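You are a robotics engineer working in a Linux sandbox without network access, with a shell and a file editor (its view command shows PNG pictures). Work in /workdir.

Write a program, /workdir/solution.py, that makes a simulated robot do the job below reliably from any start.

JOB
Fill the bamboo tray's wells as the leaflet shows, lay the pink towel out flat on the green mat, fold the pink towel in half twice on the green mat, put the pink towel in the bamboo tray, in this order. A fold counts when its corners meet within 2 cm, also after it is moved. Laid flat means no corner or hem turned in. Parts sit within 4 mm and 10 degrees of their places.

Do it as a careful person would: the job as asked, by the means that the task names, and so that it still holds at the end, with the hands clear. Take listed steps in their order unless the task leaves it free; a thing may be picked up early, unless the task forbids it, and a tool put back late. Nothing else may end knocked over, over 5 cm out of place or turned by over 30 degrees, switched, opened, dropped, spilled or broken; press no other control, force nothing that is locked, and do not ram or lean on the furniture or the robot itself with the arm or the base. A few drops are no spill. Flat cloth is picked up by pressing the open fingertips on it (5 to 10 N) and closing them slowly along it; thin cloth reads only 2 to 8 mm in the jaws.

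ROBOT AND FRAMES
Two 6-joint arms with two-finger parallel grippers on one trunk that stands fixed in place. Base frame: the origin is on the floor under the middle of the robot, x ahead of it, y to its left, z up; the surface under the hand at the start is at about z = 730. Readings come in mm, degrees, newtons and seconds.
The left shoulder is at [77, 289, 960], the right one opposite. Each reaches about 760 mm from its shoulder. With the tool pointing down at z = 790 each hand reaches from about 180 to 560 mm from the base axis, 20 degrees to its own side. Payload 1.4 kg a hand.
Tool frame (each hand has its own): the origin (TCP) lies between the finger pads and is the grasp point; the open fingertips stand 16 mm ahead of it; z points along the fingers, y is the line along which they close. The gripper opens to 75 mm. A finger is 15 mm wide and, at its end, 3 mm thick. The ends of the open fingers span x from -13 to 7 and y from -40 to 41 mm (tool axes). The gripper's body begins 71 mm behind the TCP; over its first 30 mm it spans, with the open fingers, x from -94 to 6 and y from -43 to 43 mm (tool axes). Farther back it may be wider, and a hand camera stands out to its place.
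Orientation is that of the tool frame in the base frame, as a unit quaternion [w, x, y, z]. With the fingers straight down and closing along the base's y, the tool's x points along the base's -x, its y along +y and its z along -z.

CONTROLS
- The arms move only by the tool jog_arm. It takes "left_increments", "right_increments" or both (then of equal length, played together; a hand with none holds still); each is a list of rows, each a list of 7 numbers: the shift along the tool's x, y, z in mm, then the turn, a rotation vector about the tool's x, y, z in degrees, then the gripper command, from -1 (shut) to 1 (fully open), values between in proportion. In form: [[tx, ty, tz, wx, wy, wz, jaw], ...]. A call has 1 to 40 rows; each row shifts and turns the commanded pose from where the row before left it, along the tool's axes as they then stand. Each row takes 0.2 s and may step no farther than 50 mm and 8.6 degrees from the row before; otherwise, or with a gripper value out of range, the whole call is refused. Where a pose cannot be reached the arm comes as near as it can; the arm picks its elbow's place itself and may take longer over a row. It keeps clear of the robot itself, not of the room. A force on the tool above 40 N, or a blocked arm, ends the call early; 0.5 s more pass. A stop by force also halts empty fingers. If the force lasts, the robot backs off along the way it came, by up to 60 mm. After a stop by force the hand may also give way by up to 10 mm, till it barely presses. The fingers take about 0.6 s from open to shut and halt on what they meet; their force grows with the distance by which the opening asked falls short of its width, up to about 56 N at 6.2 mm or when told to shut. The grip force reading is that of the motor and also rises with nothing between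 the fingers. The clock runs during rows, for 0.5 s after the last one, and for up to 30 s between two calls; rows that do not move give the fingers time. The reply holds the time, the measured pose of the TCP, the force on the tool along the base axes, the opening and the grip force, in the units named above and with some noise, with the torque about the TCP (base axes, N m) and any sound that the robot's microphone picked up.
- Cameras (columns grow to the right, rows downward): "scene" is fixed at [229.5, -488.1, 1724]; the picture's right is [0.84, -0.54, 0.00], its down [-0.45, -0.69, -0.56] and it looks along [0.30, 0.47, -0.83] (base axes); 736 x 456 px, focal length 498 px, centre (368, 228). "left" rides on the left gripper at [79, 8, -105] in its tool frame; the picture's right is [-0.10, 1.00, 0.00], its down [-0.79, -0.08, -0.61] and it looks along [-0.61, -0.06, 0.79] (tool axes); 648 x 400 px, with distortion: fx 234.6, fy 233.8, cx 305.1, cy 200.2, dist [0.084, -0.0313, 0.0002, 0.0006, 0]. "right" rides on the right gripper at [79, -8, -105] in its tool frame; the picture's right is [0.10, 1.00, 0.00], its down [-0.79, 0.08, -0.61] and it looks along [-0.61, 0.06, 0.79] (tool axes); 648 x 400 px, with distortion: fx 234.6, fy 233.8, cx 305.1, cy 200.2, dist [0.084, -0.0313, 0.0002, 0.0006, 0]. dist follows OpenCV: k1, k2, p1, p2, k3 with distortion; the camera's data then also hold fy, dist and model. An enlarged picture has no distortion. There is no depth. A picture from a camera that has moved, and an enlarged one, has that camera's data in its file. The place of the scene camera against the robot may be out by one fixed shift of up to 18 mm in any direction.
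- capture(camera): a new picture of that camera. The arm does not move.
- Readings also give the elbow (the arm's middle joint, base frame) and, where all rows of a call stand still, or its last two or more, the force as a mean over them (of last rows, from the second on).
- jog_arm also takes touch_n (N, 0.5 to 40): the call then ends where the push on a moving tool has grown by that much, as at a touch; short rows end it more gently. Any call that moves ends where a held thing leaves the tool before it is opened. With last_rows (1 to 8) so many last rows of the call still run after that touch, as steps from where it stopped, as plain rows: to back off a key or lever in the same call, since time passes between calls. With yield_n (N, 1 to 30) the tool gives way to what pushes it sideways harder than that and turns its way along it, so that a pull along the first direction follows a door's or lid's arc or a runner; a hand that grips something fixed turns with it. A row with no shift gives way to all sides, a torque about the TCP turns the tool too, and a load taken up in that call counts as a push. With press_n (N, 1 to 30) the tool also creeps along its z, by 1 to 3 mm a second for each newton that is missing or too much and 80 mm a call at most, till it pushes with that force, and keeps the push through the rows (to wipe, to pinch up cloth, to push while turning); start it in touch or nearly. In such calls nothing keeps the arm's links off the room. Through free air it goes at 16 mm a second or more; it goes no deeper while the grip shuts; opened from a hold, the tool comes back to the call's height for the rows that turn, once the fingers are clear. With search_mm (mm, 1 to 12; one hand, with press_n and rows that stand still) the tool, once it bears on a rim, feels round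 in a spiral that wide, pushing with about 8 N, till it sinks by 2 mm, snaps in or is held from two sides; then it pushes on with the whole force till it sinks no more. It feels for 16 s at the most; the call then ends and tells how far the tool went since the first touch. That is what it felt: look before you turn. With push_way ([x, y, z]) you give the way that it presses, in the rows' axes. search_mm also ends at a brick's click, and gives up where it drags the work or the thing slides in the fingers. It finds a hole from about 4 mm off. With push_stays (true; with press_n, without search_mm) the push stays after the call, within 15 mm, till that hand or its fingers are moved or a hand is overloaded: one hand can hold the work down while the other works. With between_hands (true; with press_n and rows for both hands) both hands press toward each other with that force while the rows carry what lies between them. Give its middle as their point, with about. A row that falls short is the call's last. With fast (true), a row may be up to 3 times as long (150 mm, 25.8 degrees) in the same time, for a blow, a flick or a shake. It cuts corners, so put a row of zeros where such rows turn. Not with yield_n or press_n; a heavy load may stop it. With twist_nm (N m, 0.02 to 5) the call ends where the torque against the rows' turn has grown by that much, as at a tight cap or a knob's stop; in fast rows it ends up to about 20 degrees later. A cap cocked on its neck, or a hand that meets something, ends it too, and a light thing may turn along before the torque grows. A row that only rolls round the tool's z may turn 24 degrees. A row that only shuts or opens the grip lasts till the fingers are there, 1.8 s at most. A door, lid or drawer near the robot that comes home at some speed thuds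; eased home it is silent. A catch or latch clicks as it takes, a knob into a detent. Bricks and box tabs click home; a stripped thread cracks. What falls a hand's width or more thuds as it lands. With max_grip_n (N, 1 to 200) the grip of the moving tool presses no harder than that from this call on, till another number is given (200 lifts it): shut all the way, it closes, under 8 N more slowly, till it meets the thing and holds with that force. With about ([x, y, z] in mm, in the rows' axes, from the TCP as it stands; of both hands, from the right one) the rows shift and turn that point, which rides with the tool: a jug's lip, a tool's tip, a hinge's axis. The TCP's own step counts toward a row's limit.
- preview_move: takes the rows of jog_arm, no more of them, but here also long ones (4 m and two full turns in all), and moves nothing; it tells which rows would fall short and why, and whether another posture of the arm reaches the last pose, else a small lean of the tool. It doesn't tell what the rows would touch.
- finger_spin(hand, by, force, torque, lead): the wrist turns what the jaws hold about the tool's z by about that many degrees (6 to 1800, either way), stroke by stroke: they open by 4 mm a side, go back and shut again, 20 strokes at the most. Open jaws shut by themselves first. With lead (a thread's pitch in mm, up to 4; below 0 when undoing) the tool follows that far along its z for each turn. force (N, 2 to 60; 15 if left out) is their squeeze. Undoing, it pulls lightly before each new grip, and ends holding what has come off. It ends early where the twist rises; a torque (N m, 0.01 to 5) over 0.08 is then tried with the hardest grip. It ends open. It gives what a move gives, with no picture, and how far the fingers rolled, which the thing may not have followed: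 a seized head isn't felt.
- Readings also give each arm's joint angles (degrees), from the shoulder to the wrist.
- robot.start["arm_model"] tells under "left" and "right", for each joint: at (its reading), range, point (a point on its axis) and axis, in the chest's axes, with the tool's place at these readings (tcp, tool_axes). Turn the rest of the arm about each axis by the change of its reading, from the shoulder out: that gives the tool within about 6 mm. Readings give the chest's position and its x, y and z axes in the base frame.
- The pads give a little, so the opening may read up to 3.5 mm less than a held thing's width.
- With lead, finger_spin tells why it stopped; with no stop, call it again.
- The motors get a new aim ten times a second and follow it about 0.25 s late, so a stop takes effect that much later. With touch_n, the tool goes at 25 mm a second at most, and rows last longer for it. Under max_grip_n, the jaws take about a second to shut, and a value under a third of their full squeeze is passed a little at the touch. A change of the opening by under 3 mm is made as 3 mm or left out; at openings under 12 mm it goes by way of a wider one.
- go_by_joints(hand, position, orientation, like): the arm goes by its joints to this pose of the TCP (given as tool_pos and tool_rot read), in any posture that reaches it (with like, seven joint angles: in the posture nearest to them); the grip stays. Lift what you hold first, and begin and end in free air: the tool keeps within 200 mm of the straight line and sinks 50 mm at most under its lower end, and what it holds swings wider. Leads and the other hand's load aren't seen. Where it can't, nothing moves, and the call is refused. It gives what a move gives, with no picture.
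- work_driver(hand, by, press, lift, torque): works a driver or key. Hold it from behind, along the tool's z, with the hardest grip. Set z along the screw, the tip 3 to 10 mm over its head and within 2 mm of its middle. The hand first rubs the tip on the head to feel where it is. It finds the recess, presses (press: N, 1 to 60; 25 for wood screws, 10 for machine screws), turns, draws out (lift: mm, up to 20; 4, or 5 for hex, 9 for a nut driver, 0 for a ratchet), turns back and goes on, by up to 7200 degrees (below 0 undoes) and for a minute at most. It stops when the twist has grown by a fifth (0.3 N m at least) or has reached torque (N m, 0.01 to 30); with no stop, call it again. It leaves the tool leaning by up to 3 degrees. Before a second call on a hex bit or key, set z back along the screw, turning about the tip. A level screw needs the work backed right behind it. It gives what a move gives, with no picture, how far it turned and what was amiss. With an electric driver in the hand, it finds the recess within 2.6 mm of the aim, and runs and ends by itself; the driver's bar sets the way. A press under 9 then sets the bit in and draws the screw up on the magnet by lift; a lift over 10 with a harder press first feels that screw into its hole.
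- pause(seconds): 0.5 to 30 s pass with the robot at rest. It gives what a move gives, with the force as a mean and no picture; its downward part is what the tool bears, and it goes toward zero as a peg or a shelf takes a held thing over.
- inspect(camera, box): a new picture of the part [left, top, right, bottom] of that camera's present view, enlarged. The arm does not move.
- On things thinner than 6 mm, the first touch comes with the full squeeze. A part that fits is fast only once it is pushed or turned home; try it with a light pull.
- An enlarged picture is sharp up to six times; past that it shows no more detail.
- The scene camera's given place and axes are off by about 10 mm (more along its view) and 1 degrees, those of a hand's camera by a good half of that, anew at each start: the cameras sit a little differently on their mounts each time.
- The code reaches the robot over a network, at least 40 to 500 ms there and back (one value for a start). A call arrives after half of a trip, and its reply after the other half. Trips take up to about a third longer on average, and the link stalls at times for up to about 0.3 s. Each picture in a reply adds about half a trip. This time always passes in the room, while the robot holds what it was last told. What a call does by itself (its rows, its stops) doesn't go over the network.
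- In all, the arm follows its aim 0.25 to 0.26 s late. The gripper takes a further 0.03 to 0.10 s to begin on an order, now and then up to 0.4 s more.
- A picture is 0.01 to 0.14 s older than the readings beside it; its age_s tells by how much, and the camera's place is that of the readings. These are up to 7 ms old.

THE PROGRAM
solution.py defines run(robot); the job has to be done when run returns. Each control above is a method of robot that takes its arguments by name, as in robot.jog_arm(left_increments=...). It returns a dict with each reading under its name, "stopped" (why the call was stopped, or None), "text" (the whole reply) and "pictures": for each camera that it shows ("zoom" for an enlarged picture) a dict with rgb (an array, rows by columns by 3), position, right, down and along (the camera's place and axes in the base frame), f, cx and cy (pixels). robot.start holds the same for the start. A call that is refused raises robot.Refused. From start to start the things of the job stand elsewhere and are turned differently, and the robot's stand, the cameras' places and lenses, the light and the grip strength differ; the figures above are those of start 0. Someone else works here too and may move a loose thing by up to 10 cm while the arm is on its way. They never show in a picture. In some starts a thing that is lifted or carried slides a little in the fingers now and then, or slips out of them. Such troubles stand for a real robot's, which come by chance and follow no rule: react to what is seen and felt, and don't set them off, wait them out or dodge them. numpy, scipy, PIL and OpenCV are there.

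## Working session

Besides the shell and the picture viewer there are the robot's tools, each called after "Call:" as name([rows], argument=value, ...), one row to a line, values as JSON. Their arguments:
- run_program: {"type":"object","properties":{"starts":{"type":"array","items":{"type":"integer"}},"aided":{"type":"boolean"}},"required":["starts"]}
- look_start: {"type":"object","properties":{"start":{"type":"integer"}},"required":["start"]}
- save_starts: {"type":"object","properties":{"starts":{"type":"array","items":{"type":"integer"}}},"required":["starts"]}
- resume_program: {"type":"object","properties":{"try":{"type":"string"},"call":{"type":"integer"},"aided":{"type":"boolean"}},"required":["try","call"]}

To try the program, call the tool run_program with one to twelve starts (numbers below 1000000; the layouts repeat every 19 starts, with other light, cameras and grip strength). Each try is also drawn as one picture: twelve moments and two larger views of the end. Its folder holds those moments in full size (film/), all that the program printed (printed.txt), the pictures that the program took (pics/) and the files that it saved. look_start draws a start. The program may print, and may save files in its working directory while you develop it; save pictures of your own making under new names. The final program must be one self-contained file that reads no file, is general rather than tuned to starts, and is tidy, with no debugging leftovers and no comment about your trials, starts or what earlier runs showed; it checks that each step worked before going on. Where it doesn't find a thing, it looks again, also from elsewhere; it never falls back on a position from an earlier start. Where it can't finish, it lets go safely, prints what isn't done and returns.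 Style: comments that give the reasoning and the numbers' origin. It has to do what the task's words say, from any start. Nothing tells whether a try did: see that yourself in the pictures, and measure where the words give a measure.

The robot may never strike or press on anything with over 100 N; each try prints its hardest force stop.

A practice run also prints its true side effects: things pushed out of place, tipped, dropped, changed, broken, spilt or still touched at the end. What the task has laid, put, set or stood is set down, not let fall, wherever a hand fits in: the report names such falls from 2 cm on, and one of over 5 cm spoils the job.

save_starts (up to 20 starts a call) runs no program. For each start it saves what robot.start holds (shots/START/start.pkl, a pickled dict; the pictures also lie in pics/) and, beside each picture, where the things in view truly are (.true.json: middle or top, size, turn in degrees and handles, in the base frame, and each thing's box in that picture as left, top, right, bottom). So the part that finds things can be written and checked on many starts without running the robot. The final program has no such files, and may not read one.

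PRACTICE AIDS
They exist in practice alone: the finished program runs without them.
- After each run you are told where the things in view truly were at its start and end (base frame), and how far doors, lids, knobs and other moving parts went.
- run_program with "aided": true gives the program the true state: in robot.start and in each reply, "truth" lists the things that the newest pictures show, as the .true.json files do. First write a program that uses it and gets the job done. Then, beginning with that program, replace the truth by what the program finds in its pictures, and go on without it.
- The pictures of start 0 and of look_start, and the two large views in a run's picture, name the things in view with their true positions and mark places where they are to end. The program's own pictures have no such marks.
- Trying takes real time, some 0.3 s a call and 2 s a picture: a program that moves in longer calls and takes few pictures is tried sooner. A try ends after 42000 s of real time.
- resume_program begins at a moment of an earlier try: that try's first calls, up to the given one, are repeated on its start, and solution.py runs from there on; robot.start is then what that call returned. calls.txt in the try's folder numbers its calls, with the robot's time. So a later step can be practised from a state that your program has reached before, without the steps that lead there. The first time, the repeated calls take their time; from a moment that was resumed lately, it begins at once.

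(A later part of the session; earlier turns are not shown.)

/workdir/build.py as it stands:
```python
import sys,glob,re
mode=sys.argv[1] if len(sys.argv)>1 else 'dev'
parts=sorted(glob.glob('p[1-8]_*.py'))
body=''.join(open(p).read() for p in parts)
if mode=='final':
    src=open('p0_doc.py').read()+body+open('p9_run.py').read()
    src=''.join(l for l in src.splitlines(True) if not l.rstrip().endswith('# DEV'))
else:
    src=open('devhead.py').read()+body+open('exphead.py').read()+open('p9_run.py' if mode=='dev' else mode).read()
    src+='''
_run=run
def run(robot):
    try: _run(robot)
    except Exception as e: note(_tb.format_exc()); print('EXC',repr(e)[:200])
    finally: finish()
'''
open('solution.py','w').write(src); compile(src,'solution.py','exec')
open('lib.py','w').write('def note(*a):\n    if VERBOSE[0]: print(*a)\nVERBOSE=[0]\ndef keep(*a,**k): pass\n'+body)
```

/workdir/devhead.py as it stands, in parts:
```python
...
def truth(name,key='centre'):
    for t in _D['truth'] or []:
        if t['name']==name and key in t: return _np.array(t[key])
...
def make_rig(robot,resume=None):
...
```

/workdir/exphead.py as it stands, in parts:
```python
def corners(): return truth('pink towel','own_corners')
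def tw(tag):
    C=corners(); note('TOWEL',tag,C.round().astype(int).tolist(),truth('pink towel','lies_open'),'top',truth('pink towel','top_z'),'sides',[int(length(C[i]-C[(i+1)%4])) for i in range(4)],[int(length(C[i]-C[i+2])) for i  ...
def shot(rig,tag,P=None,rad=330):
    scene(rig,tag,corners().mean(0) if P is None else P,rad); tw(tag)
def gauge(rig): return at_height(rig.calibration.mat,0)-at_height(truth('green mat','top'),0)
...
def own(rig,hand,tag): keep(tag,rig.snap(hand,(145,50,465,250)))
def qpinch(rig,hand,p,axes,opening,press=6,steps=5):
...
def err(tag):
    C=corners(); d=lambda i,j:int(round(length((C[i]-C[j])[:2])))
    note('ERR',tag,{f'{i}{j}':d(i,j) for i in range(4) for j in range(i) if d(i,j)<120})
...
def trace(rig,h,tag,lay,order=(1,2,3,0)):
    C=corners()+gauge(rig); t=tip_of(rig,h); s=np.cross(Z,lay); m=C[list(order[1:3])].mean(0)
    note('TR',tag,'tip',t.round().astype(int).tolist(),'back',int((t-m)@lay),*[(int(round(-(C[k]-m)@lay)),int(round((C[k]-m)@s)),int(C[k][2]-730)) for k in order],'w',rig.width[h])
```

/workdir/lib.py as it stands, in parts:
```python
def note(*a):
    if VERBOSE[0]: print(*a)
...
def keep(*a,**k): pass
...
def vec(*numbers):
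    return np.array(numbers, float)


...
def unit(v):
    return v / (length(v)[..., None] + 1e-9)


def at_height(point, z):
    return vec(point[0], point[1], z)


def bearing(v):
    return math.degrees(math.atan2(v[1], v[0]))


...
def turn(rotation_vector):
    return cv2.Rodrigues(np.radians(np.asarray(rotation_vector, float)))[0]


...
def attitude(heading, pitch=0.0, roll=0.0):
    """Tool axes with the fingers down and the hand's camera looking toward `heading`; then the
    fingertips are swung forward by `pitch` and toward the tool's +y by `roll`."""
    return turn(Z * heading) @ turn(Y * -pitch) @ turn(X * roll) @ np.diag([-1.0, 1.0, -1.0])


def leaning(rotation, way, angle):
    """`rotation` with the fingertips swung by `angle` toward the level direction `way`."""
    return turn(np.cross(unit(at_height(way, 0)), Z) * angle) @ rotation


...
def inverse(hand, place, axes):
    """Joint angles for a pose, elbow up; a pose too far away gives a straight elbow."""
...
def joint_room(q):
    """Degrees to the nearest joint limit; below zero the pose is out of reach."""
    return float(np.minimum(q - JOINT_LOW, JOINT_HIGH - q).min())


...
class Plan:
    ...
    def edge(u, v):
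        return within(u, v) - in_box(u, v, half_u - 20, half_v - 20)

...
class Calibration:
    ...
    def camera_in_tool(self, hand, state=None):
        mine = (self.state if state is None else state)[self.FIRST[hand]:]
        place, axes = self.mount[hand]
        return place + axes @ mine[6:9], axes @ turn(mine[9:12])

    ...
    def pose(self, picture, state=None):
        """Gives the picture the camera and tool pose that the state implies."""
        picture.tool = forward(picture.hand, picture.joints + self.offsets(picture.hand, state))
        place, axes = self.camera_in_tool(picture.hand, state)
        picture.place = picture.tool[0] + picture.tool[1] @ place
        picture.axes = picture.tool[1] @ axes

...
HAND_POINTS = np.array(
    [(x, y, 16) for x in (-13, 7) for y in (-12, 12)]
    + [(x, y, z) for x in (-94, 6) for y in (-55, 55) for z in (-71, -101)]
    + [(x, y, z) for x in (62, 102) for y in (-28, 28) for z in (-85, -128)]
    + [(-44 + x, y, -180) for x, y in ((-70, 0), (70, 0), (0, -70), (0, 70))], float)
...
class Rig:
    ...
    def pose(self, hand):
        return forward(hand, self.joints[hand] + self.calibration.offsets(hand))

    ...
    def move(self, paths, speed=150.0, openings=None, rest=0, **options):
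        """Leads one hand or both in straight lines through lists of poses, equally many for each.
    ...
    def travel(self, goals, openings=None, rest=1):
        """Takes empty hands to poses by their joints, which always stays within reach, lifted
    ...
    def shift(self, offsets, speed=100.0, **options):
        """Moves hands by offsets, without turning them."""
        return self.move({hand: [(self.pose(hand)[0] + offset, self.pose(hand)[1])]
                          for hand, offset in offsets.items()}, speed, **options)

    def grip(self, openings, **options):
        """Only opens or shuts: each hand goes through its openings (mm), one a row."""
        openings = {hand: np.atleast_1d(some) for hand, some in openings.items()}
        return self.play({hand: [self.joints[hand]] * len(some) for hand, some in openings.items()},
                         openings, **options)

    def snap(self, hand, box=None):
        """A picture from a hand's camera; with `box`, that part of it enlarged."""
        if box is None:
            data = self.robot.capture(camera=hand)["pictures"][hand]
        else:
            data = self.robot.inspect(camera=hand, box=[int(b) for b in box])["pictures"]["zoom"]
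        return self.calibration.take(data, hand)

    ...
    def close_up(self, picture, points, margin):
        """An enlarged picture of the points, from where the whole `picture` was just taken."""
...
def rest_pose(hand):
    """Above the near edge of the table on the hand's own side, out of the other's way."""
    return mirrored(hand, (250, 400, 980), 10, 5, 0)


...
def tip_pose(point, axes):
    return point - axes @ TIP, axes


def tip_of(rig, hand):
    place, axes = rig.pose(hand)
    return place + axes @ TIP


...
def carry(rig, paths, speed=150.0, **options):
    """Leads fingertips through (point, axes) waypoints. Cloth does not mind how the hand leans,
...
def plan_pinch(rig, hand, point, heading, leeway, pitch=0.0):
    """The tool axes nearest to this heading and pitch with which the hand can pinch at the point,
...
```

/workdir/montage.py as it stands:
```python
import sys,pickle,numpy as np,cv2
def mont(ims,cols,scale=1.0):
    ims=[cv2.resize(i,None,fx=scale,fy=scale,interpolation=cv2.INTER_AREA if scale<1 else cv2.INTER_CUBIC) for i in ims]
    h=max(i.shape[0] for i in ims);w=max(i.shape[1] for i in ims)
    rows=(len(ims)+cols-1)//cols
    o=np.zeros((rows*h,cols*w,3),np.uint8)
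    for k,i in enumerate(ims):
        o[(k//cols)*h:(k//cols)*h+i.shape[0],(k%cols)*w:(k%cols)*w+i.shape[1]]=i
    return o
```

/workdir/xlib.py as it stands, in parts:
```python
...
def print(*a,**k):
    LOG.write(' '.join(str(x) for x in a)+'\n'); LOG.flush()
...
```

View /workdir/v/a.png

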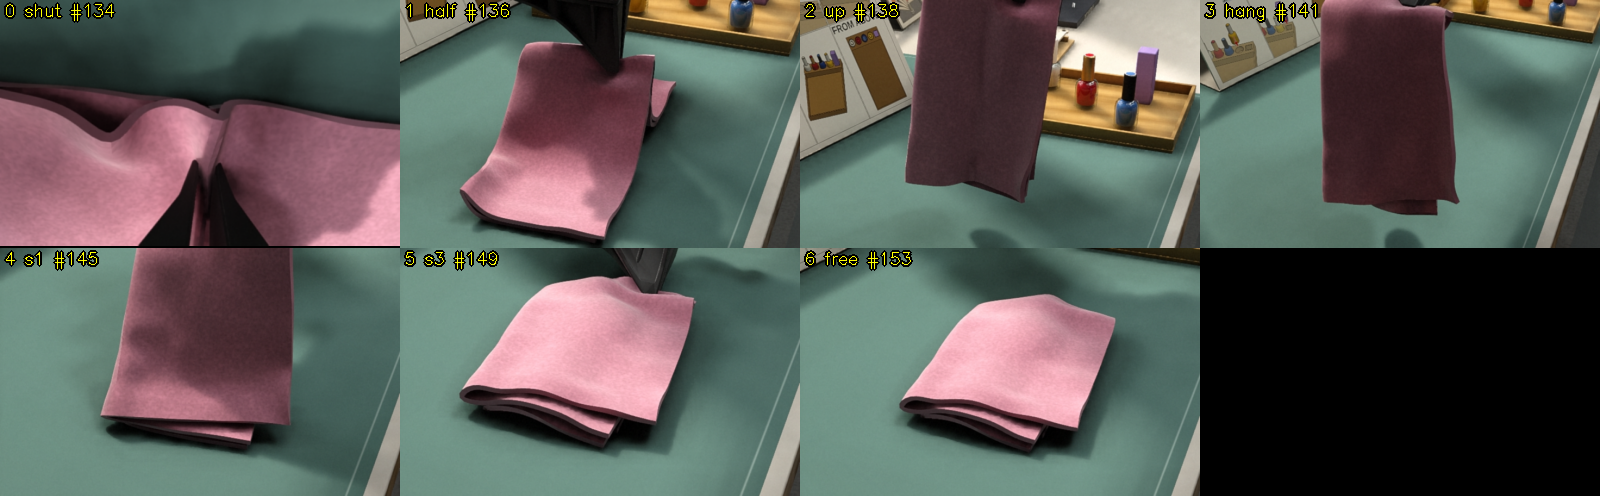

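```bash
cd /workdir
for r in 020 021 022; do echo == $r; ./lg ${r}_start15 'TOWEL|ERR|PINCH|SCOOP' 150; python kv.py ${r}_start15; done; python kv.py 022_start15 0: 4 390
```

```text
== 020
#136 0s TOWEL start [[326, 247, 747], [317, -154, 739], [313, -167, 733], [329, 250, 733]] 0.5 top 754.0 sides [401, 14, 417, 14] [414, 404]
#141 224s PINCH left [-1.9  0.2  4.6] [-2.2 -4.   5.7] 12.5
#141 224s TOWEL pinched [[332, 258, 744], [316, -145, 739], [313, -158, 733], [334, 257, 733]] 0.5 top 749.0 sides [403, 14, 415, 11] [416, 402]
#144 226s TOWEL up [[331, 218, 835], [316, -145, 739], [313, -158, 733], [330, 259, 733]] 0.48 top 835.0 sides [375, 14, 417, 109] [390, 404]
#147 229s TOWEL top [[335, 69, 918], [316, -145, 739], [313, -158, 733], [442, 113, 734]] 0.35 top 918.0 sides [279, 14, 300, 217] [293, 287]
#150 232s TOWEL down [[321, -132, 766], [315, -148, 739], [315, -160, 733], [416, 32, 764]] 0.28 top 771.0 sides [31, 13, 219, 189] [43, 207]
#152 233s TOWEL open [[318, -173, 752], [318, -146, 739], [318, -159, 733], [416, 33, 765]] 0.27 top 769.0 sides [29, 14, 217, 228] [23, 205]
0:pinched#142 1:up#144 2:own#145 3:top#147 4:own#148 5:down#150 6:own#151
== 021
#136 0s TOWEL start [[326, 247, 747], [317, -154, 739], [313, -167, 733], [329, 250, 733]] 0.5 top 754.0 sides [401, 14, 417, 14] [414, 404]
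#141 224s SCOOP left [-3.2 -1.  -0.9] [-3.2 -1.  -0.9] [ -2.4 -26.    1.8] 5.9
#141 224s TOWEL pinched [[345, 253, 735], [317, -149, 739], [314, -162, 733], [339, 244, 733]] 0.49 top 757.0 sides [402, 14, 406, 11] [416, 393]
#144 226s TOWEL up [[337, 212, 830], [317, -149, 739], [314, -162, 733], [357, 215, 804]] 0.45 top 835.0 sides [372, 14, 386, 32] [387, 371]
#150 235s TOWEL pushed [[337, 212, 831], [317, -149, 739], [314, -162, 733], [356, 215, 804]] 0.45 top 836.0 sides [373, 14, 385, 33] [387, 371]
#151 237s SCOOP right [ 0.3  2.2 -1.3] [ 0.5  3.  -1.4] [ 7.3 23.8 -0.5] 7.0
#151 237s TOWEL pinched [[337, 212, 831], [318, -148, 739], [319, -161, 733], [356, 215, 804]] 0.43 top 836.0 sides [372, 14, 384, 33] [386, 370]
#154 240s TOWEL up [[337, 212, 831], [324, -125, 801], [318, -162, 733], [356, 215, 804]] 0.42 top 836.0 sides [338, 77, 385, 33] [387, 341]
0:pinched#142 1:up#144 2:own#145 3:pushed#150 4:pinched#152 5:up#154 6:own#155
== 022
#136 0s TOWEL start [[326, 247, 747], [317, -154, 739], [313, -167, 733], [329, 250, 733]] 0.5 top 754.0 sides [401, 14, 417, 14] [414, 404]
#142 231s PINCH left [-2.7  1.7  5.8] [-1.3  4.   5.5] 8.2
#142 231s TOWEL pinched [[353, 252, 745], [316, -148, 739], [312, -161, 733], [353, 252, 733]] 0.48 top 756.0 sides [401, 14, 415, 12] [415, 401]
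#145 234s TOWEL up [[361, 208, 805], [316, -148, 739], [312, -161, 733], [377, 204, 791]] 0.41 top 848.0 sides [364, 14, 375, 21] [379, 361]
#150 243s TOWEL back [[336, 253, 742], [316, -148, 739], [312, -161, 733], [339, 250, 733]] 0.49 top 753.0 sides [401, 14, 411, 9] [414, 398]
#154 259s PINCH right [ 0.2 -0.5  3.2] [-0.4  0.8  3.3] 7.8
#154 259s TOWEL pinched [[311, 235, 742], [324, -149, 753], [320, -156, 757], [315, 232, 733]] 0.46 top 762.0 sides [384, 9, 388, 10] [391, 381]
#157 262s TOWEL up [[311, 235, 742], [325, -105, 846], [321, -112, 850], [315, 232, 733]] 0.41 top 855.0 sides [355, 9, 363, 10] [363, 355]
#160 264s TOWEL top [[311, 235, 742], [321, 5, 914], [317, -2, 918], [315, 232, 733]] 0.3 top 923.0 sides [287, 9, 298, 10] [295, 290]
#163 267s TOWEL down [[312, 240, 742], [323, 155, 774], [318, 148, 776], [316, 238, 733]] 0.25 top 786.0 sides [91, 8, 99, 10] [98, 92]
#165 273s TOWEL open [[311, 235, 742], [316, 166, 774], [320, 151, 775], [316, 233, 733]] 0.25 top 783.0 sides [76, 15, 92, 10] [90, 78]
#168 280s TOWEL end [[311, 236, 742], [340, 245, 760], [312, 210, 774], [316, 233, 733]] 0.25 top 775.0 sides [35, 46, 47, 10] [41, 38]
0:pinched#143 1:up#145 2:own#146 3:pinched#155 4:up#157 5:own#158 6:top#160 7:own#161 8:down#163 9:own#164 10:end#168
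```

View /workdir/v/a.png

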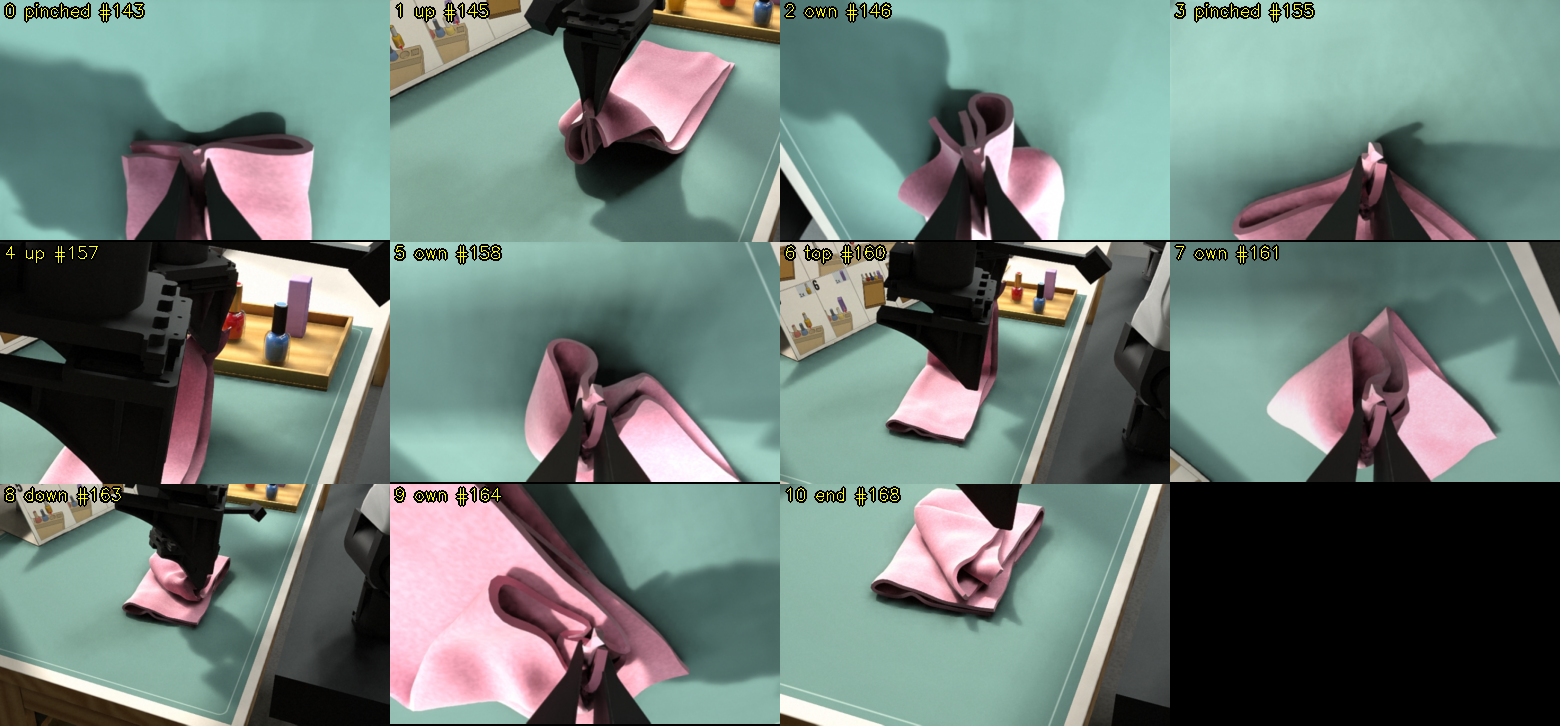

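```bash
cd /workdir; cat > exp.py <<'E'
def run(robot):
    rig=make_rig(robot,('026_start15',127)); rig.snap('left'); rig.standing=[]
    C=corners()+gauge(rig); v=unit(at_height(C[3]+C[0]-C[2]-C[1],0)); u=np.cross(v,Z); h='right'
    p=at_height(C.mean(0),730)+u*50
    ax,cost=plan_pinch(rig,h,p,bearing(u),0); note('cost',cost)
    qpinch(rig,h,p,ax,44,12,8); tw('pinched'); own(rig,h,'shut')
    carry(rig,{h:[(p+Z*104,ax),(p+Z*250,ax)]},80); trace(rig,h,'up',-Y)
    ax=attitude(-90)
    def go(ks,sp=110,y=-90,**k):
        for x,z,l in ks:
            rig.move({h:[tip_pose(vec(x,y,730+z),leaning(ax,X,l))]},sp,**k); trace(rig,h,'',-X)
    rig.move({h:[tip_pose(vec(400,-120,975),attitude(-40))]},150); go([(470,240,0)],y=-170,rest=2); shot(rig,'hang',tip_of(rig,h)-110*Z,200)
    go([(590,235,45)],rest=2); shot(rig,'hang',tip_of(rig,h)-110*Z,200)
    go([(580,215,45),(490,185,45),(430,150,45)]); shot(rig,'s1',at_height(tip_of(rig,h),800)+50*X,170)
    go([(360,95,45),(320,50,45),(310,15,45)]); shot(rig,'s3',at_height(tip_of(rig,h),750)+100*X+50*Y,130)
    rig.grip({h:30}); rig.shift({h:-45*rig.pose(h)[1][:,2]}); rig.shift({h:70*Z}); trace(rig,h,'free',-X); shot(rig,'free',truth('pink towel')+50*Y,130); err('free')
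    rig.travel({h:rest_pose(h)}); c=truth('pink towel')
    a=attitude(90,-10); rig.travel({'left':tip_pose(vec(c[0],c[1]+130,790),attitude(-90,38))},rest=2); keep('side',rig.snap('left'))
E
python build.py exp.py; python - <<'E'
from lib import *
for x,y,z,l in [(470,-170,240,0),(530,-130,238,22),(590,-90,235,45),(490,-90,185,45),(360,-90,95,45),(310,-90,15,45)]:
    P=tip_pose(vec(x,y,730+z),leaning(attitude(-90),X,l)); q=inverse('right',*P); print(q.round(),joint_room(q).__round__(),(P[0]+HAND_POINTS@P[1].T).min(0).round())
E
```

```text
[ 12.  35.  57.  88.  -0. 102.] -3 [ 400. -281.  970.]
[ 18.  28.  73.  58.   7. 107.] 6 [ 392. -241.  964.]
[ 23.  26.  88.  23.  16. 107.] 6 [ 402. -201.  957.]
[ 29.  12. 120.   7.  20. 112.] 1 [ 302. -201.  907.]
[ 45.   7. 152. -15.  30. 125.] -12 [ 172. -201.  817.]
[ 54.  30. 160. -39.  35. 135.] -22 [ 122. -201.  737.]
```

```bash
cd /workdir; cat > exp.py <<'E'
def side(rig,tag,P):
    rig.leaflet=None
    a=leaning(attitude(-90),X,35); eye=vec(235,P[1]-40,850); m=rig.calibration.camera_in_tool('left')[0]
    rig.travel({'left':(eye-a@m,a)},rest=2); pic=rig.snap('left'); c=rig.close_up(pic,[P+vec(0,-120,0),P+vec(0,120,0),P+vec(0,0,50)],10); _KEPT[-1]['tag']=tag
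def run(robot):
    rig=make_rig(robot,('026_start15',127)); rig.snap('left'); rig.standing=[]
    C=corners()+gauge(rig); v=unit(at_height(C[3]+C[0]-C[2]-C[1],0)); u=np.cross(v,Z); h='right'
    p=at_height(C.mean(0),730)+u*50
    ax,cost=plan_pinch(rig,h,p,bearing(u),0); note('cost',cost)
    qpinch(rig,h,p,ax,44,12,8); tw('pinched'); own(rig,h,'shut')
    carry(rig,{h:[(p+Z*104,ax),(p+Z*250,ax)]},80); trace(rig,h,'up',-Y); ax=attitude(0)
    def go(ks,sp=110,x=410,**k):
        for y,z,l in ks:
            rig.move({h:[tip_pose(vec(x,y,730+z),leaning(ax,Y,l))]},sp,**k); trace(rig,h,'',-Y)
    go([(30,245,40),(170,235,45)],rest=2)
    go([(160,213,45),(70,185,45),(0,140,45),(-50,95,45),(-90,50,45),(-100,15,45)])
    rig.grip({h:30}); rig.shift({h:-45*rig.pose(h)[1][:,2]}); rig.shift({h:70*Z}); trace(rig,h,'free',-Y); shot(rig,'free',truth('pink towel'),150); err('free')
    rig.travel({h:rest_pose(h)}); side(rig,'side',vec(355,0,740))
E
python build.py exp.py; python - <<'E'
from lib import *
for x,y,z,l in [(410,30,245,40),(410,170,235,45),(410,70,185,45),(410,-100,15,45)]:
    P=tip_pose(vec(x,y,730+z),leaning(attitude(0),Y,l)); q=inverse('right',*P); print(q.round(),joint_room(q).__round__(),(P[0]+HAND_POINTS@P[1].T).min(0).round())
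a=leaning(attitude(-90),X,35); P=(vec(235,-40,850)-a@vec(79,8,-105),a); q=inverse('left',*P); print(P[0],q.round(),joint_room(q).__round__(),(P[0]+HAND_POINTS@P[1].T).min(0).round())
E
```

```text
[ 29.  33.  70.  55. -34.  35.] 30 [ 305. -150.  967.]
[ 41.  52.  44.  51. -32.  51.] 18 [305. -18. 957.]
[ 32.  37.  80.  35. -37.  41.] 43 [ 305. -118.  907.]
[ 10.  48. 104.  18. -44.  14.] 36 [ 305. -288.  737.]
[ 288.67230941 -119.          759.40042383] [-74.  60.  73.  36. -33.  19.] 47 [ 128. -233.  739.]
```

```bash
cd /workdir; sed -i 's/eye=vec(235,P\[1\]-40,850)/eye=vec(262,P[1]-40,865)/' exp.py; python build.py exp.py
```

```text
(no output)
```

Call:
resume_program(try="026_start15", call=127, aided=true)

```text
start 15: the program ran to its end; ended at 261 s after 25 calls; force stops 0; side effects: none; picture: runs/032_start15/film.png
truly, at the start (base frame, mm): base coat bottle middle [435.0, -405.0, 772.0], turned -90.0 degrees; colour coat bottle middle [370.0, -355.0, 772.0], turned -90.0 degrees; gloss coat bottle middle [305.0, -305.0, 772.0], turned -90.0 degrees; nail oil bottle middle [440.0, -305.0, 772.0], turned -90.0 degrees; sanding block middle [300.0, -403.0, 772.0], turned -90.0 degrees; pink towel middle [484.0, 207.0, 755.0], its own corners [[554.0, 289.0, 733.0], [438.0, 221.0, 733.0], [368.0, 155.0, 733.0], [628.0, 228.0, 733.0]], 26% lying open; green mat top [510.0, -35.0, 730.0], turned 90.0 degrees; bamboo tray top [373.0, -355.0, 735.0], turned -90.0 degrees; bamboo tray middle [400.0, -355.0, 743.0], turned -90.0 degrees; swatch stick middle [474.0, -568.0, 748.0], turned 89.0 degrees; swatch stick middle [508.0, -568.0, 748.0], turned 90.0 degrees
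truly, at the end (base frame, mm): base coat bottle middle [435.0, -405.0, 772.0], turned -90.0 degrees; colour coat bottle middle [370.0, -355.0, 772.0], turned -90.0 degrees; gloss coat bottle middle [305.0, -305.0, 772.0], turned -90.0 degrees; nail oil bottle middle [440.0, -305.0, 772.0], turned -90.0 degrees; sanding block middle [300.0, -403.0, 772.0], turned -90.0 degrees; pink towel middle [422.0, -1.0, 745.0], its own corners [[351.0, 100.0, 752.0], [369.0, 86.0, 733.0], [370.0, 108.0, 734.0], [367.0, 110.0, 743.0]], 26% lying open; green mat top [510.0, -35.0, 730.0], turned 90.0 degrees; bamboo tray top [373.0, -355.0, 735.0], turned -90.0 degrees; bamboo tray middle [400.0, -355.0, 743.0], turned -90.0 degrees; swatch stick middle [474.0, -568.0, 748.0], turned 89.0 degrees; swatch stick middle [508.0, -568.0, 748.0], turned 90.0 degrees; swatch stick middle [541.0, -568.0, 748.0], turned 91.0 degrees; leaflet middle [738.0, -121.0, 863.0], turned -105.0 degrees; stick rest middle [560.0, -570.0, 737.0], turned -90.0 degrees; swatch stick middle [579.0, -568.0, 748.0], turned 89.0 degrees; swatch stick middle [613.0, -568.0, 748.0], turned 90.0 degrees
```

```bash
cd /workdir; ./lg _start15 'TR |ERR|PINCH|Error|Trouble|down|reach' 200; python kv.py _start15 0: 2 780
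```

```text
#134 228s PINCH right [-4.2 -2.8  2.8] [-5.5 -2.7  3.9] 9.4
#136 232s TR up tip [387, 23, 966] back 2 (-22, 3, 40) (-4, 2, 28) (4, -2, 29) (27, -14, 39) w 7.4
#137 235s TR  tip [414, 30, 977] back 11 (-20, 8, 50) (-4, 2, 43) (4, -2, 46) (24, -17, 62) w 7.4
#138 238s TR  tip [412, 174, 974] back 7 (-20, 8, 48) (-4, 2, 41) (4, -2, 44) (24, -16, 61) w 7.0
#139 240s TR  tip [412, 160, 943] back 9 (-22, 10, 15) (-2, 1, 8) (2, -1, 11) (22, -17, 27) w 7.0
#140 241s TR  tip [413, 72, 915] back 71 (-28, 5, 3) (-2, 1, 3) (2, -1, 7) (-8, -16, 15) w 7.0
#141 243s TR  tip [414, 2, 870] back 122 (-24, 2, 3) (-2, 1, 3) (2, -1, 10) (-10, -17, 16) w 7.0
#142 245s TR  tip [413, -48, 824] back 163 (-24, 0, 3) (-1, 2, 3) (1, -2, 12) (-10, -18, 20) w 7.0
#143 247s TR  tip [414, -87, 776] back 190 (-24, 0, 3) (-1, 2, 4) (1, -2, 13) (-10, -18, 22) w 7.0
#144 248s TR  tip [414, -98, 743] back 199 (-23, 0, 3) (-1, 2, 4) (1, -2, 13) (-10, -18, 22) w 7.4
#147 252s TR free tip [419, -132, 842] back 233 (-23, 0, 3) (-1, 2, 4) (1, -2, 13) (-9, -18, 22) w 30.4
#148 252s ERR free {'10': 23, '20': 21, '21': 22, '30': 19, '31': 24, '32': 4}
```

View /workdir/v/a.png

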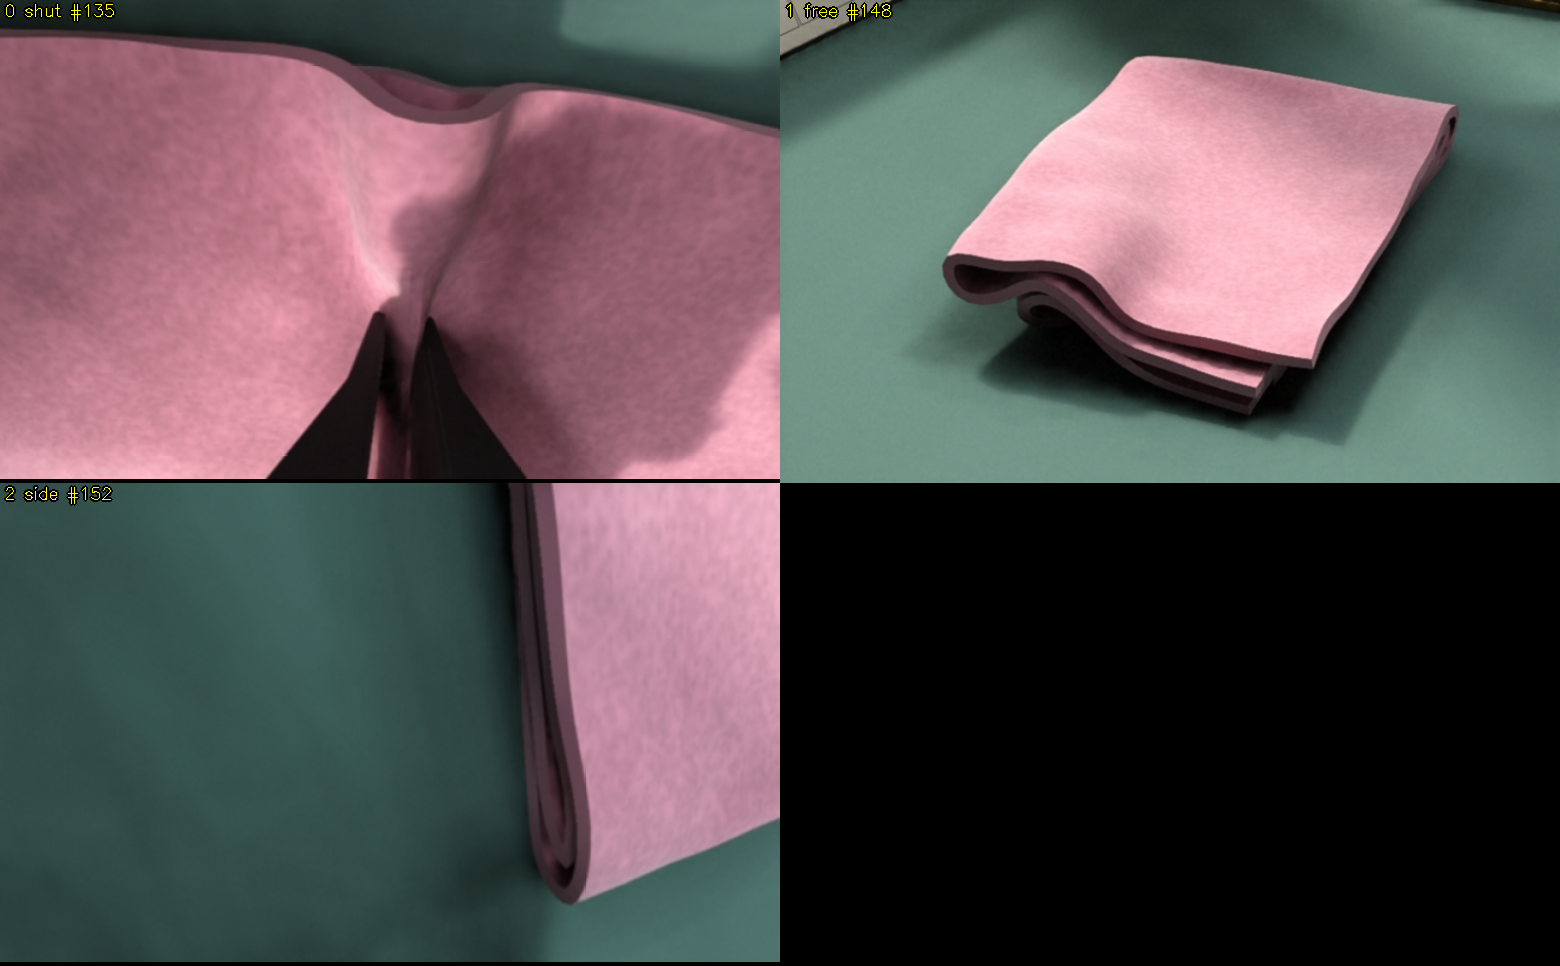

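```bash
cd /workdir
for r in 027 028 031 032; do ./lg ${r}_start15 'TOWEL pinched|PINCH' 170; done; ./lg 026_start15 'TOWEL afree' 170
```

```text
#133 229s PINCH right [-2.5 -1.4  3.8] [-2.7 -0.7  3.5] 8.6
#133 229s TOWEL pinched [[330, 229, 742], [351, -159, 742], [354, -163, 733], [338, 226, 733]] 0.46 top 758.0 sides [388, 10, 389, 12] [392, 385]
#133 228s PINCH right [-1.9 -1.1  3.6] [-1.7 -1.4  3.4] 8.6
#133 228s TOWEL pinched [[330, 229, 742], [351, -159, 742], [354, -164, 733], [338, 226, 733]] 0.46 top 758.0 sides [388, 10, 390, 12] [393, 385]
#133 233s PINCH right [0.8 0.  4.2] [-0.4  0.1  4.5] 8.2
#133 233s TOWEL pinched [[321, 224, 740], [340, -155, 742], [345, -161, 733], [329, 222, 733]] 0.45 top 760.0 sides [379, 11, 383, 10] [385, 377]
#134 228s PINCH right [-4.2 -2.8  2.8] [-5.5 -2.7  3.9] 9.4
#134 228s TOWEL pinched [[329, 227, 742], [349, -162, 742], [353, -166, 733], [337, 224, 733]] 0.47 top 759.0 sides [389, 10, 390, 12] [393, 386]
#127 216s TOWEL afree [[331, 241, 739], [350, -174, 742], [353, -177, 733], [339, 239, 733]] 0.5 top 759.0 sides [415, 9, 416, 10] [418, 413]
```

```bash
cd /workdir
cat > exp.py <<'E'
def run(robot):
    rig=make_rig(robot,('026_start15',127)); rig.snap('left'); rig.standing=[]
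    C=corners()+gauge(rig); v=unit(at_height(C[3]+C[0]-C[2]-C[1],0)); u=np.cross(v,Z); h='right'
    p=at_height(C.mean(0),730)+u*44
    ax,cost=plan_pinch(rig,h,p,bearing(u),0); note('cost',cost)
    qpinch(rig,h,p,ax,40,14,8); tw('pinched')
    carry(rig,{h:[(p+Z*104,ax),(p+Z*235,ax)]},80); trace(rig,h,'up',-Y); ax=attitude(0)
    def go(ks,sp=110,x=390,**k):
        rig.move({h:[tip_pose(vec(x,y,730+z),leaning(ax,Y,l)) for y,z,l in ks]},sp,**k); trace(rig,h,'',-Y)
    go([(30,235,45),(250,225,60)],rest=2)
    go([(245,212,60),(160,200,60)]); go([(70,186,60)]); go([(0,150,60),(-50,105,60),(-90,55,60),(-100,15,58)]); shot(rig,'laid',truth('pink towel'),150)
    go([(-40,120,60),(100,225,60),(200,213,60)],rest=3)
    go([(130,198,60),(60,165,60),(0,120,60)],400,fast=True); go([(-50,60,60),(-62,15,58)]); shot(rig,'laid',truth('pink towel'),150)
    go([(0,120,50),(60,228,45),(160,222,45)],rest=3)
    go([(160,214,45),(90,199,45),(20,166,45),(-40,120,45)],240); go([(-90,60,45),(-102,15,45)])
    rig.grip({h:30}); rig.shift({h:-45*rig.pose(h)[1][:,2]}); rig.shift({h:70*Z}); trace(rig,h,'free',-Y); shot(rig,'free',truth('pink towel'),150); err('free')
E
python build.py exp.py; python - <<'E'
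from lib import *
for x,y,z,l in [(390,30,235,45),(390,250,225,60),(390,160,222,45),(390,-100,15,58)]:
    P=tip_pose(vec(x,y,730+z),leaning(attitude(0),Y,l)); q=inverse('right',*P); print(q.round(),joint_room(q).__round__(),(P[0]+HAND_POINTS@P[1].T).min(0).round())
E
```

```text
[ 28.  27.  84.  43. -38.  37.] 42 [ 285. -158.  957.]
[ 47.  53.  57.  19. -37.  65.] 31 [285.  45. 945.]
[ 42.  44.  61.  41. -32.  52.] 35 [285. -28. 944.]
[  7.  51. 111.   8. -57.  13.] 23 [ 285. -303.  735.]
```

Call:
resume_program(try="026_start15", call=127, aided=true)

```text
start 15: the program ran to its end; ended at 272 s after 23 calls; force stops 0; side effects: none; picture: runs/033_start15/film.png
truly, at the start (base frame, mm): base coat bottle middle [435.0, -405.0, 772.0], turned -90.0 degrees; colour coat bottle middle [370.0, -355.0, 772.0], turned -90.0 degrees; gloss coat bottle middle [305.0, -305.0, 772.0], turned -90.0 degrees; nail oil bottle middle [440.0, -305.0, 772.0], turned -90.0 degrees; sanding block middle [300.0, -403.0, 772.0], turned -90.0 degrees; pink towel middle [484.0, 207.0, 755.0], its own corners [[554.0, 289.0, 733.0], [438.0, 221.0, 733.0], [368.0, 155.0, 733.0], [628.0, 228.0, 733.0]], 26% lying open; green mat top [510.0, -35.0, 730.0], turned 90.0 degrees; bamboo tray top [373.0, -355.0, 735.0], turned -90.0 degrees; bamboo tray middle [400.0, -355.0, 743.0], turned -90.0 degrees; swatch stick middle [474.0, -568.0, 748.0], turned 89.0 degrees; swatch stick middle [508.0, -568.0, 748.0], turned 90.0 degrees
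truly, at the end (base frame, mm): base coat bottle middle [435.0, -405.0, 772.0], turned -90.0 degrees; colour coat bottle middle [370.0, -355.0, 772.0], turned -90.0 degrees; gloss coat bottle middle [305.0, -305.0, 772.0], turned -90.0 degrees; nail oil bottle middle [440.0, -305.0, 772.0], turned -90.0 degrees; sanding block middle [300.0, -403.0, 772.0], turned -90.0 degrees; pink towel middle [386.0, -11.0, 743.0], its own corners [[284.0, 51.0, 744.0], [340.0, 56.0, 732.0], [302.0, 67.0, 733.0], [303.0, 73.0, 738.0]], 27% lying open; green mat top [510.0, -35.0, 730.0], turned 90.0 degrees; bamboo tray top [373.0, -355.0, 735.0], turned -90.0 degrees; bamboo tray middle [400.0, -355.0, 743.0], turned -90.0 degrees; leaflet middle [738.0, -121.0, 863.0], turned -105.0 degrees; swatch stick middle [474.0, -568.0, 748.0], turned 89.0 degrees
```

```bash
cd /workdir; ./lg _start15 'TR |ERR|PINCH|Error|Trouble|down|reach' 200; python kv.py _start15 0: 3 500
```

```text
#133 232s PINCH right [-1.4  0.2  2.5] [-1.5  1.1  2.6] 6.6
#134 236s TR up tip [382, 24, 951] back -20 (-17, 12, 31) (-8, -4, 25) (8, 4, 24) (41, -6, 38) w 6.2
#135 242s TR  tip [390, 254, 964] back -18 (-13, 22, 36) (-10, -2, 39) (10, 2, 40) (20, -12, 65) w 4.3
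#136 244s TR  tip [393, 159, 928] back 10 (0, 25, 3) (-12, 8, 3) (12, -8, 5) (8, -24, 30) w 4.3
#137 246s TR  tip [394, 71, 915] back 37 (-12, 34, 3) (-4, -2, 3) (4, 2, 5) (-12, -11, 25) w 4.3
#138 249s TR  tip [397, -96, 746] back 165 (-16, 32, 2) (-4, -2, 3) (4, 2, 14) (-20, -14, 21) w 4.3
#140 254s TR  tip [393, 200, 944] back -25 (-4, 29, 17) (-9, 0, 24) (9, 0, 25) (18, -14, 50) w 4.3
#141 256s TR  tip [393, -1, 848] back 107 (-8, 39, 2) (-2, -1, 3) (2, 1, 12) (-20, -12, 16) w 4.3
#142 258s TR  tip [392, -60, 744] back 170 (-13, 38, 2) (-2, -1, 3) (2, 1, 12) (-19, -14, 16) w 4.3
#144 263s TR  tip [391, 161, 955] back -29 (-2, 26, 28) (-10, 2, 34) (10, -2, 35) (18, -16, 59) w 4.3
#145 266s TR  tip [393, -40, 850] back 97 (-12, 38, 2) (-2, 0, 3) (2, 0, 8) (-22, -16, 15) w 4.3
#146 268s TR  tip [390, -100, 744] back 162 (-15, 38, 2) (-3, 0, 3) (3, 0, 8) (-20, -18, 14) w 4.3
#149 272s TR free tip [392, -133, 841] back 195 (-14, 38, 2) (-3, 0, 3) (3, 0, 8) (-19, -18, 14) w 30.0
#150 272s ERR free {'10': 56, '20': 24, '21': 40, '30': 29, '31': 41, '32': 6}
```

View /workdir/v/a.png

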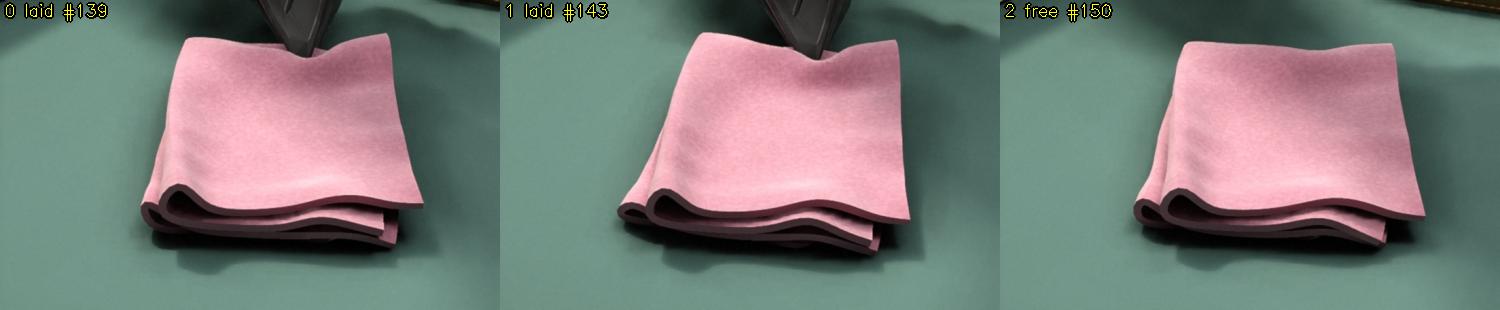

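```bash
cd /workdir
cat > exp.py <<'E'
def run(robot):
    rig=make_rig(robot,('026_start15',127)); rig.snap('left'); rig.standing=[]
    C=corners()+gauge(rig); v=unit(at_height(C[3]+C[0]-C[2]-C[1],0)); u=np.cross(v,Z); h='right'
    p=at_height(C.mean(0),730)+u*48
    ax,cost=plan_pinch(rig,h,p,bearing(u),0); note('cost',cost)
    qpinch(rig,h,p,ax,52,12,8); tw('pinched')
    carry(rig,{h:[(p+Z*104,ax),(p+Z*235,ax)]},80); trace(rig,h,'up',-Y); ax=attitude(0)
    def go(ks,sp=110,x=390,yaw=0,**k):
        rig.move({h:[tip_pose(vec(x,y,730+z),turn(Z*yaw)@leaning(ax,Y,l)) for y,z,l in ks]},sp,**k); trace(rig,h,'',-Y)
    go([(30,235,35),(210,220,45)],rest=2,yaw=-10)
    go([(205,204,45),(135,194,45)],yaw=-10); go([(65,184,45)],yaw=-10); go([(0,150,55),(-50,105,60),(-90,55,60),(-100,15,58)]); shot(rig,'laid',truth('pink towel'),150)
    go([(-40,120,50),(60,225,45),(160,222,45),(200,205,45)],rest=3)
    go([(130,190,45),(60,160,45),(0,115,50)],400,fast=True); go([(-50,60,60),(-62,15,58)]); shot(rig,'laid',truth('pink towel'),150)
    go([(0,120,50),(60,228,45),(160,222,45)],rest=3)
    go([(160,206,45),(90,193,45),(20,163,45),(-40,118,45)],240); go([(-90,60,45),(-102,15,45)])
    rig.grip({h:30}); rig.shift({h:-45*rig.pose(h)[1][:,2]}); rig.shift({h:70*Z}); trace(rig,h,'free',-Y); shot(rig,'free',truth('pink towel'),150); err('free')
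E
python build.py exp.py; python - <<'E'
from lib import *
for x,y,z,l,w in [(390,30,235,35,-10),(390,210,220,45,-10),(390,200,205,45,0),(390,-100,15,58,0)]:
    P=tip_pose(vec(x,y,730+z),turn(Z*w)@leaning(attitude(0),Y,l)); q=inverse('right',*P); print(q.round(),joint_room(q).__round__(),(P[0]+HAND_POINTS@P[1].T).min(0).round())
E
```

```text
[ 32.  25.  83.  47. -25.  48.] 38 [ 268. -144.  958.]
[ 47.  47.  58.  35. -23.  66.] 32 [265.  18. 942.]
[ 45.  53.  50.  42. -30.  55.] 24 [285.  12. 927.]
[  7.  51. 111.   8. -57.  13.] 23 [ 285. -303.  735.]
```

Call:
resume_program(try="026_start15", call=127, aided=true)

```text
start 15: the program ran to its end; ended at 268 s after 24 calls; force stops 0; side effects: none; picture: runs/034_start15/film.png
truly, at the start (base frame, mm): base coat bottle middle [435.0, -405.0, 772.0], turned -90.0 degrees; colour coat bottle middle [370.0, -355.0, 772.0], turned -90.0 degrees; gloss coat bottle middle [305.0, -305.0, 772.0], turned -90.0 degrees; nail oil bottle middle [440.0, -305.0, 772.0], turned -90.0 degrees; sanding block middle [300.0, -403.0, 772.0], turned -90.0 degrees; pink towel middle [484.0, 207.0, 755.0], its own corners [[554.0, 289.0, 733.0], [438.0, 221.0, 733.0], [368.0, 155.0, 733.0], [628.0, 228.0, 733.0]], 26% lying open; green mat top [510.0, -35.0, 730.0], turned 90.0 degrees; bamboo tray top [373.0, -355.0, 735.0], turned -90.0 degrees; bamboo tray middle [400.0, -355.0, 743.0], turned -90.0 degrees; swatch stick middle [474.0, -568.0, 748.0], turned 89.0 degrees; swatch stick middle [508.0, -568.0, 748.0], turned 90.0 degrees
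truly, at the end (base frame, mm): base coat bottle middle [435.0, -405.0, 772.0], turned -90.0 degrees; colour coat bottle middle [370.0, -355.0, 772.0], turned -90.0 degrees; gloss coat bottle middle [305.0, -305.0, 772.0], turned -90.0 degrees; nail oil bottle middle [440.0, -305.0, 772.0], turned -90.0 degrees; sanding block middle [300.0, -403.0, 772.0], turned -90.0 degrees; pink towel middle [405.0, -9.0, 744.0], its own corners [[346.0, 98.0, 749.0], [346.0, 69.0, 734.0], [355.0, 103.0, 733.0], [356.0, 107.0, 740.0]], 26% lying open; green mat top [510.0, -35.0, 730.0], turned 90.0 degrees; bamboo tray top [373.0, -355.0, 735.0], turned -90.0 degrees; bamboo tray middle [400.0, -355.0, 743.0], turned -90.0 degrees; leaflet middle [738.0, -121.0, 863.0], turned -105.0 degrees; swatch stick middle [474.0, -568.0, 748.0], turned 89.0 degrees
```

```bash
cd /workdir; ./lg _start15 'TR |ERR|PINCH|Error|Trouble|down|reach' 200; python kv.py _start15 0: 3 500
```

```text
#134 230s PINCH right [-3.  -3.1  3. ] [-4.5 -1.7  3. ] 8.6
#135 234s TR up tip [386, 25, 954] back 6 (-26, -6, 37) (-8, -2, 19) (8, 2, 18) (24, -6, 27) w 8.2
#136 238s TR  tip [391, 214, 956] back 16 (-30, -2, 38) (-10, -2, 25) (10, 2, 27) (26, -2, 43) w 7.0
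#137 240s TR  tip [393, 137, 926] back 46 (-60, 4, 6) (-3, -2, 3) (3, 2, 3) (7, -8, 16) w 7.0
#138 242s TR  tip [392, 66, 914] back 72 (-41, -6, 3) (-3, -2, 3) (3, 2, 5) (1, -10, 15) w 7.0
#139 245s TR  tip [398, -95, 747] back 194 (-32, -8, 3) (-2, 0, 3) (2, 0, 10) (-6, -14, 20) w 7.0
#141 251s TR  tip [389, 202, 936] back 11 (-30, 1, 19) (-10, -2, 4) (10, 2, 6) (22, -4, 23) w 7.0
#142 252s TR  tip [390, 0, 843] back 141 (-30, -6, 3) (-4, -2, 4) (4, 2, 11) (-6, -12, 17) w 7.0
#143 254s TR  tip [394, -60, 744] back 197 (-29, -9, 3) (-3, -1, 3) (3, 1, 11) (-7, -13, 19) w 7.0
#145 260s TR  tip [390, 161, 957] back 9 (-30, 0, 41) (-10, -2, 25) (10, 2, 27) (22, -4, 44) w 7.0
#146 262s TR  tip [391, -39, 848] back 139 (-36, -7, 4) (-2, -1, 3) (2, 1, 9) (-6, -9, 16) w 7.0
#147 264s TR  tip [390, -101, 745] back 197 (-36, -10, 4) (-2, -1, 3) (2, 1, 10) (-6, -10, 19) w 7.0
#150 268s TR free tip [392, -133, 844] back 230 (-36, -10, 4) (-2, 0, 3) (2, 0, 10) (-7, -10, 19) w 30.0
#151 268s ERR free {'10': 29, '20': 10, '21': 35, '30': 13, '31': 39, '32': 4}
```

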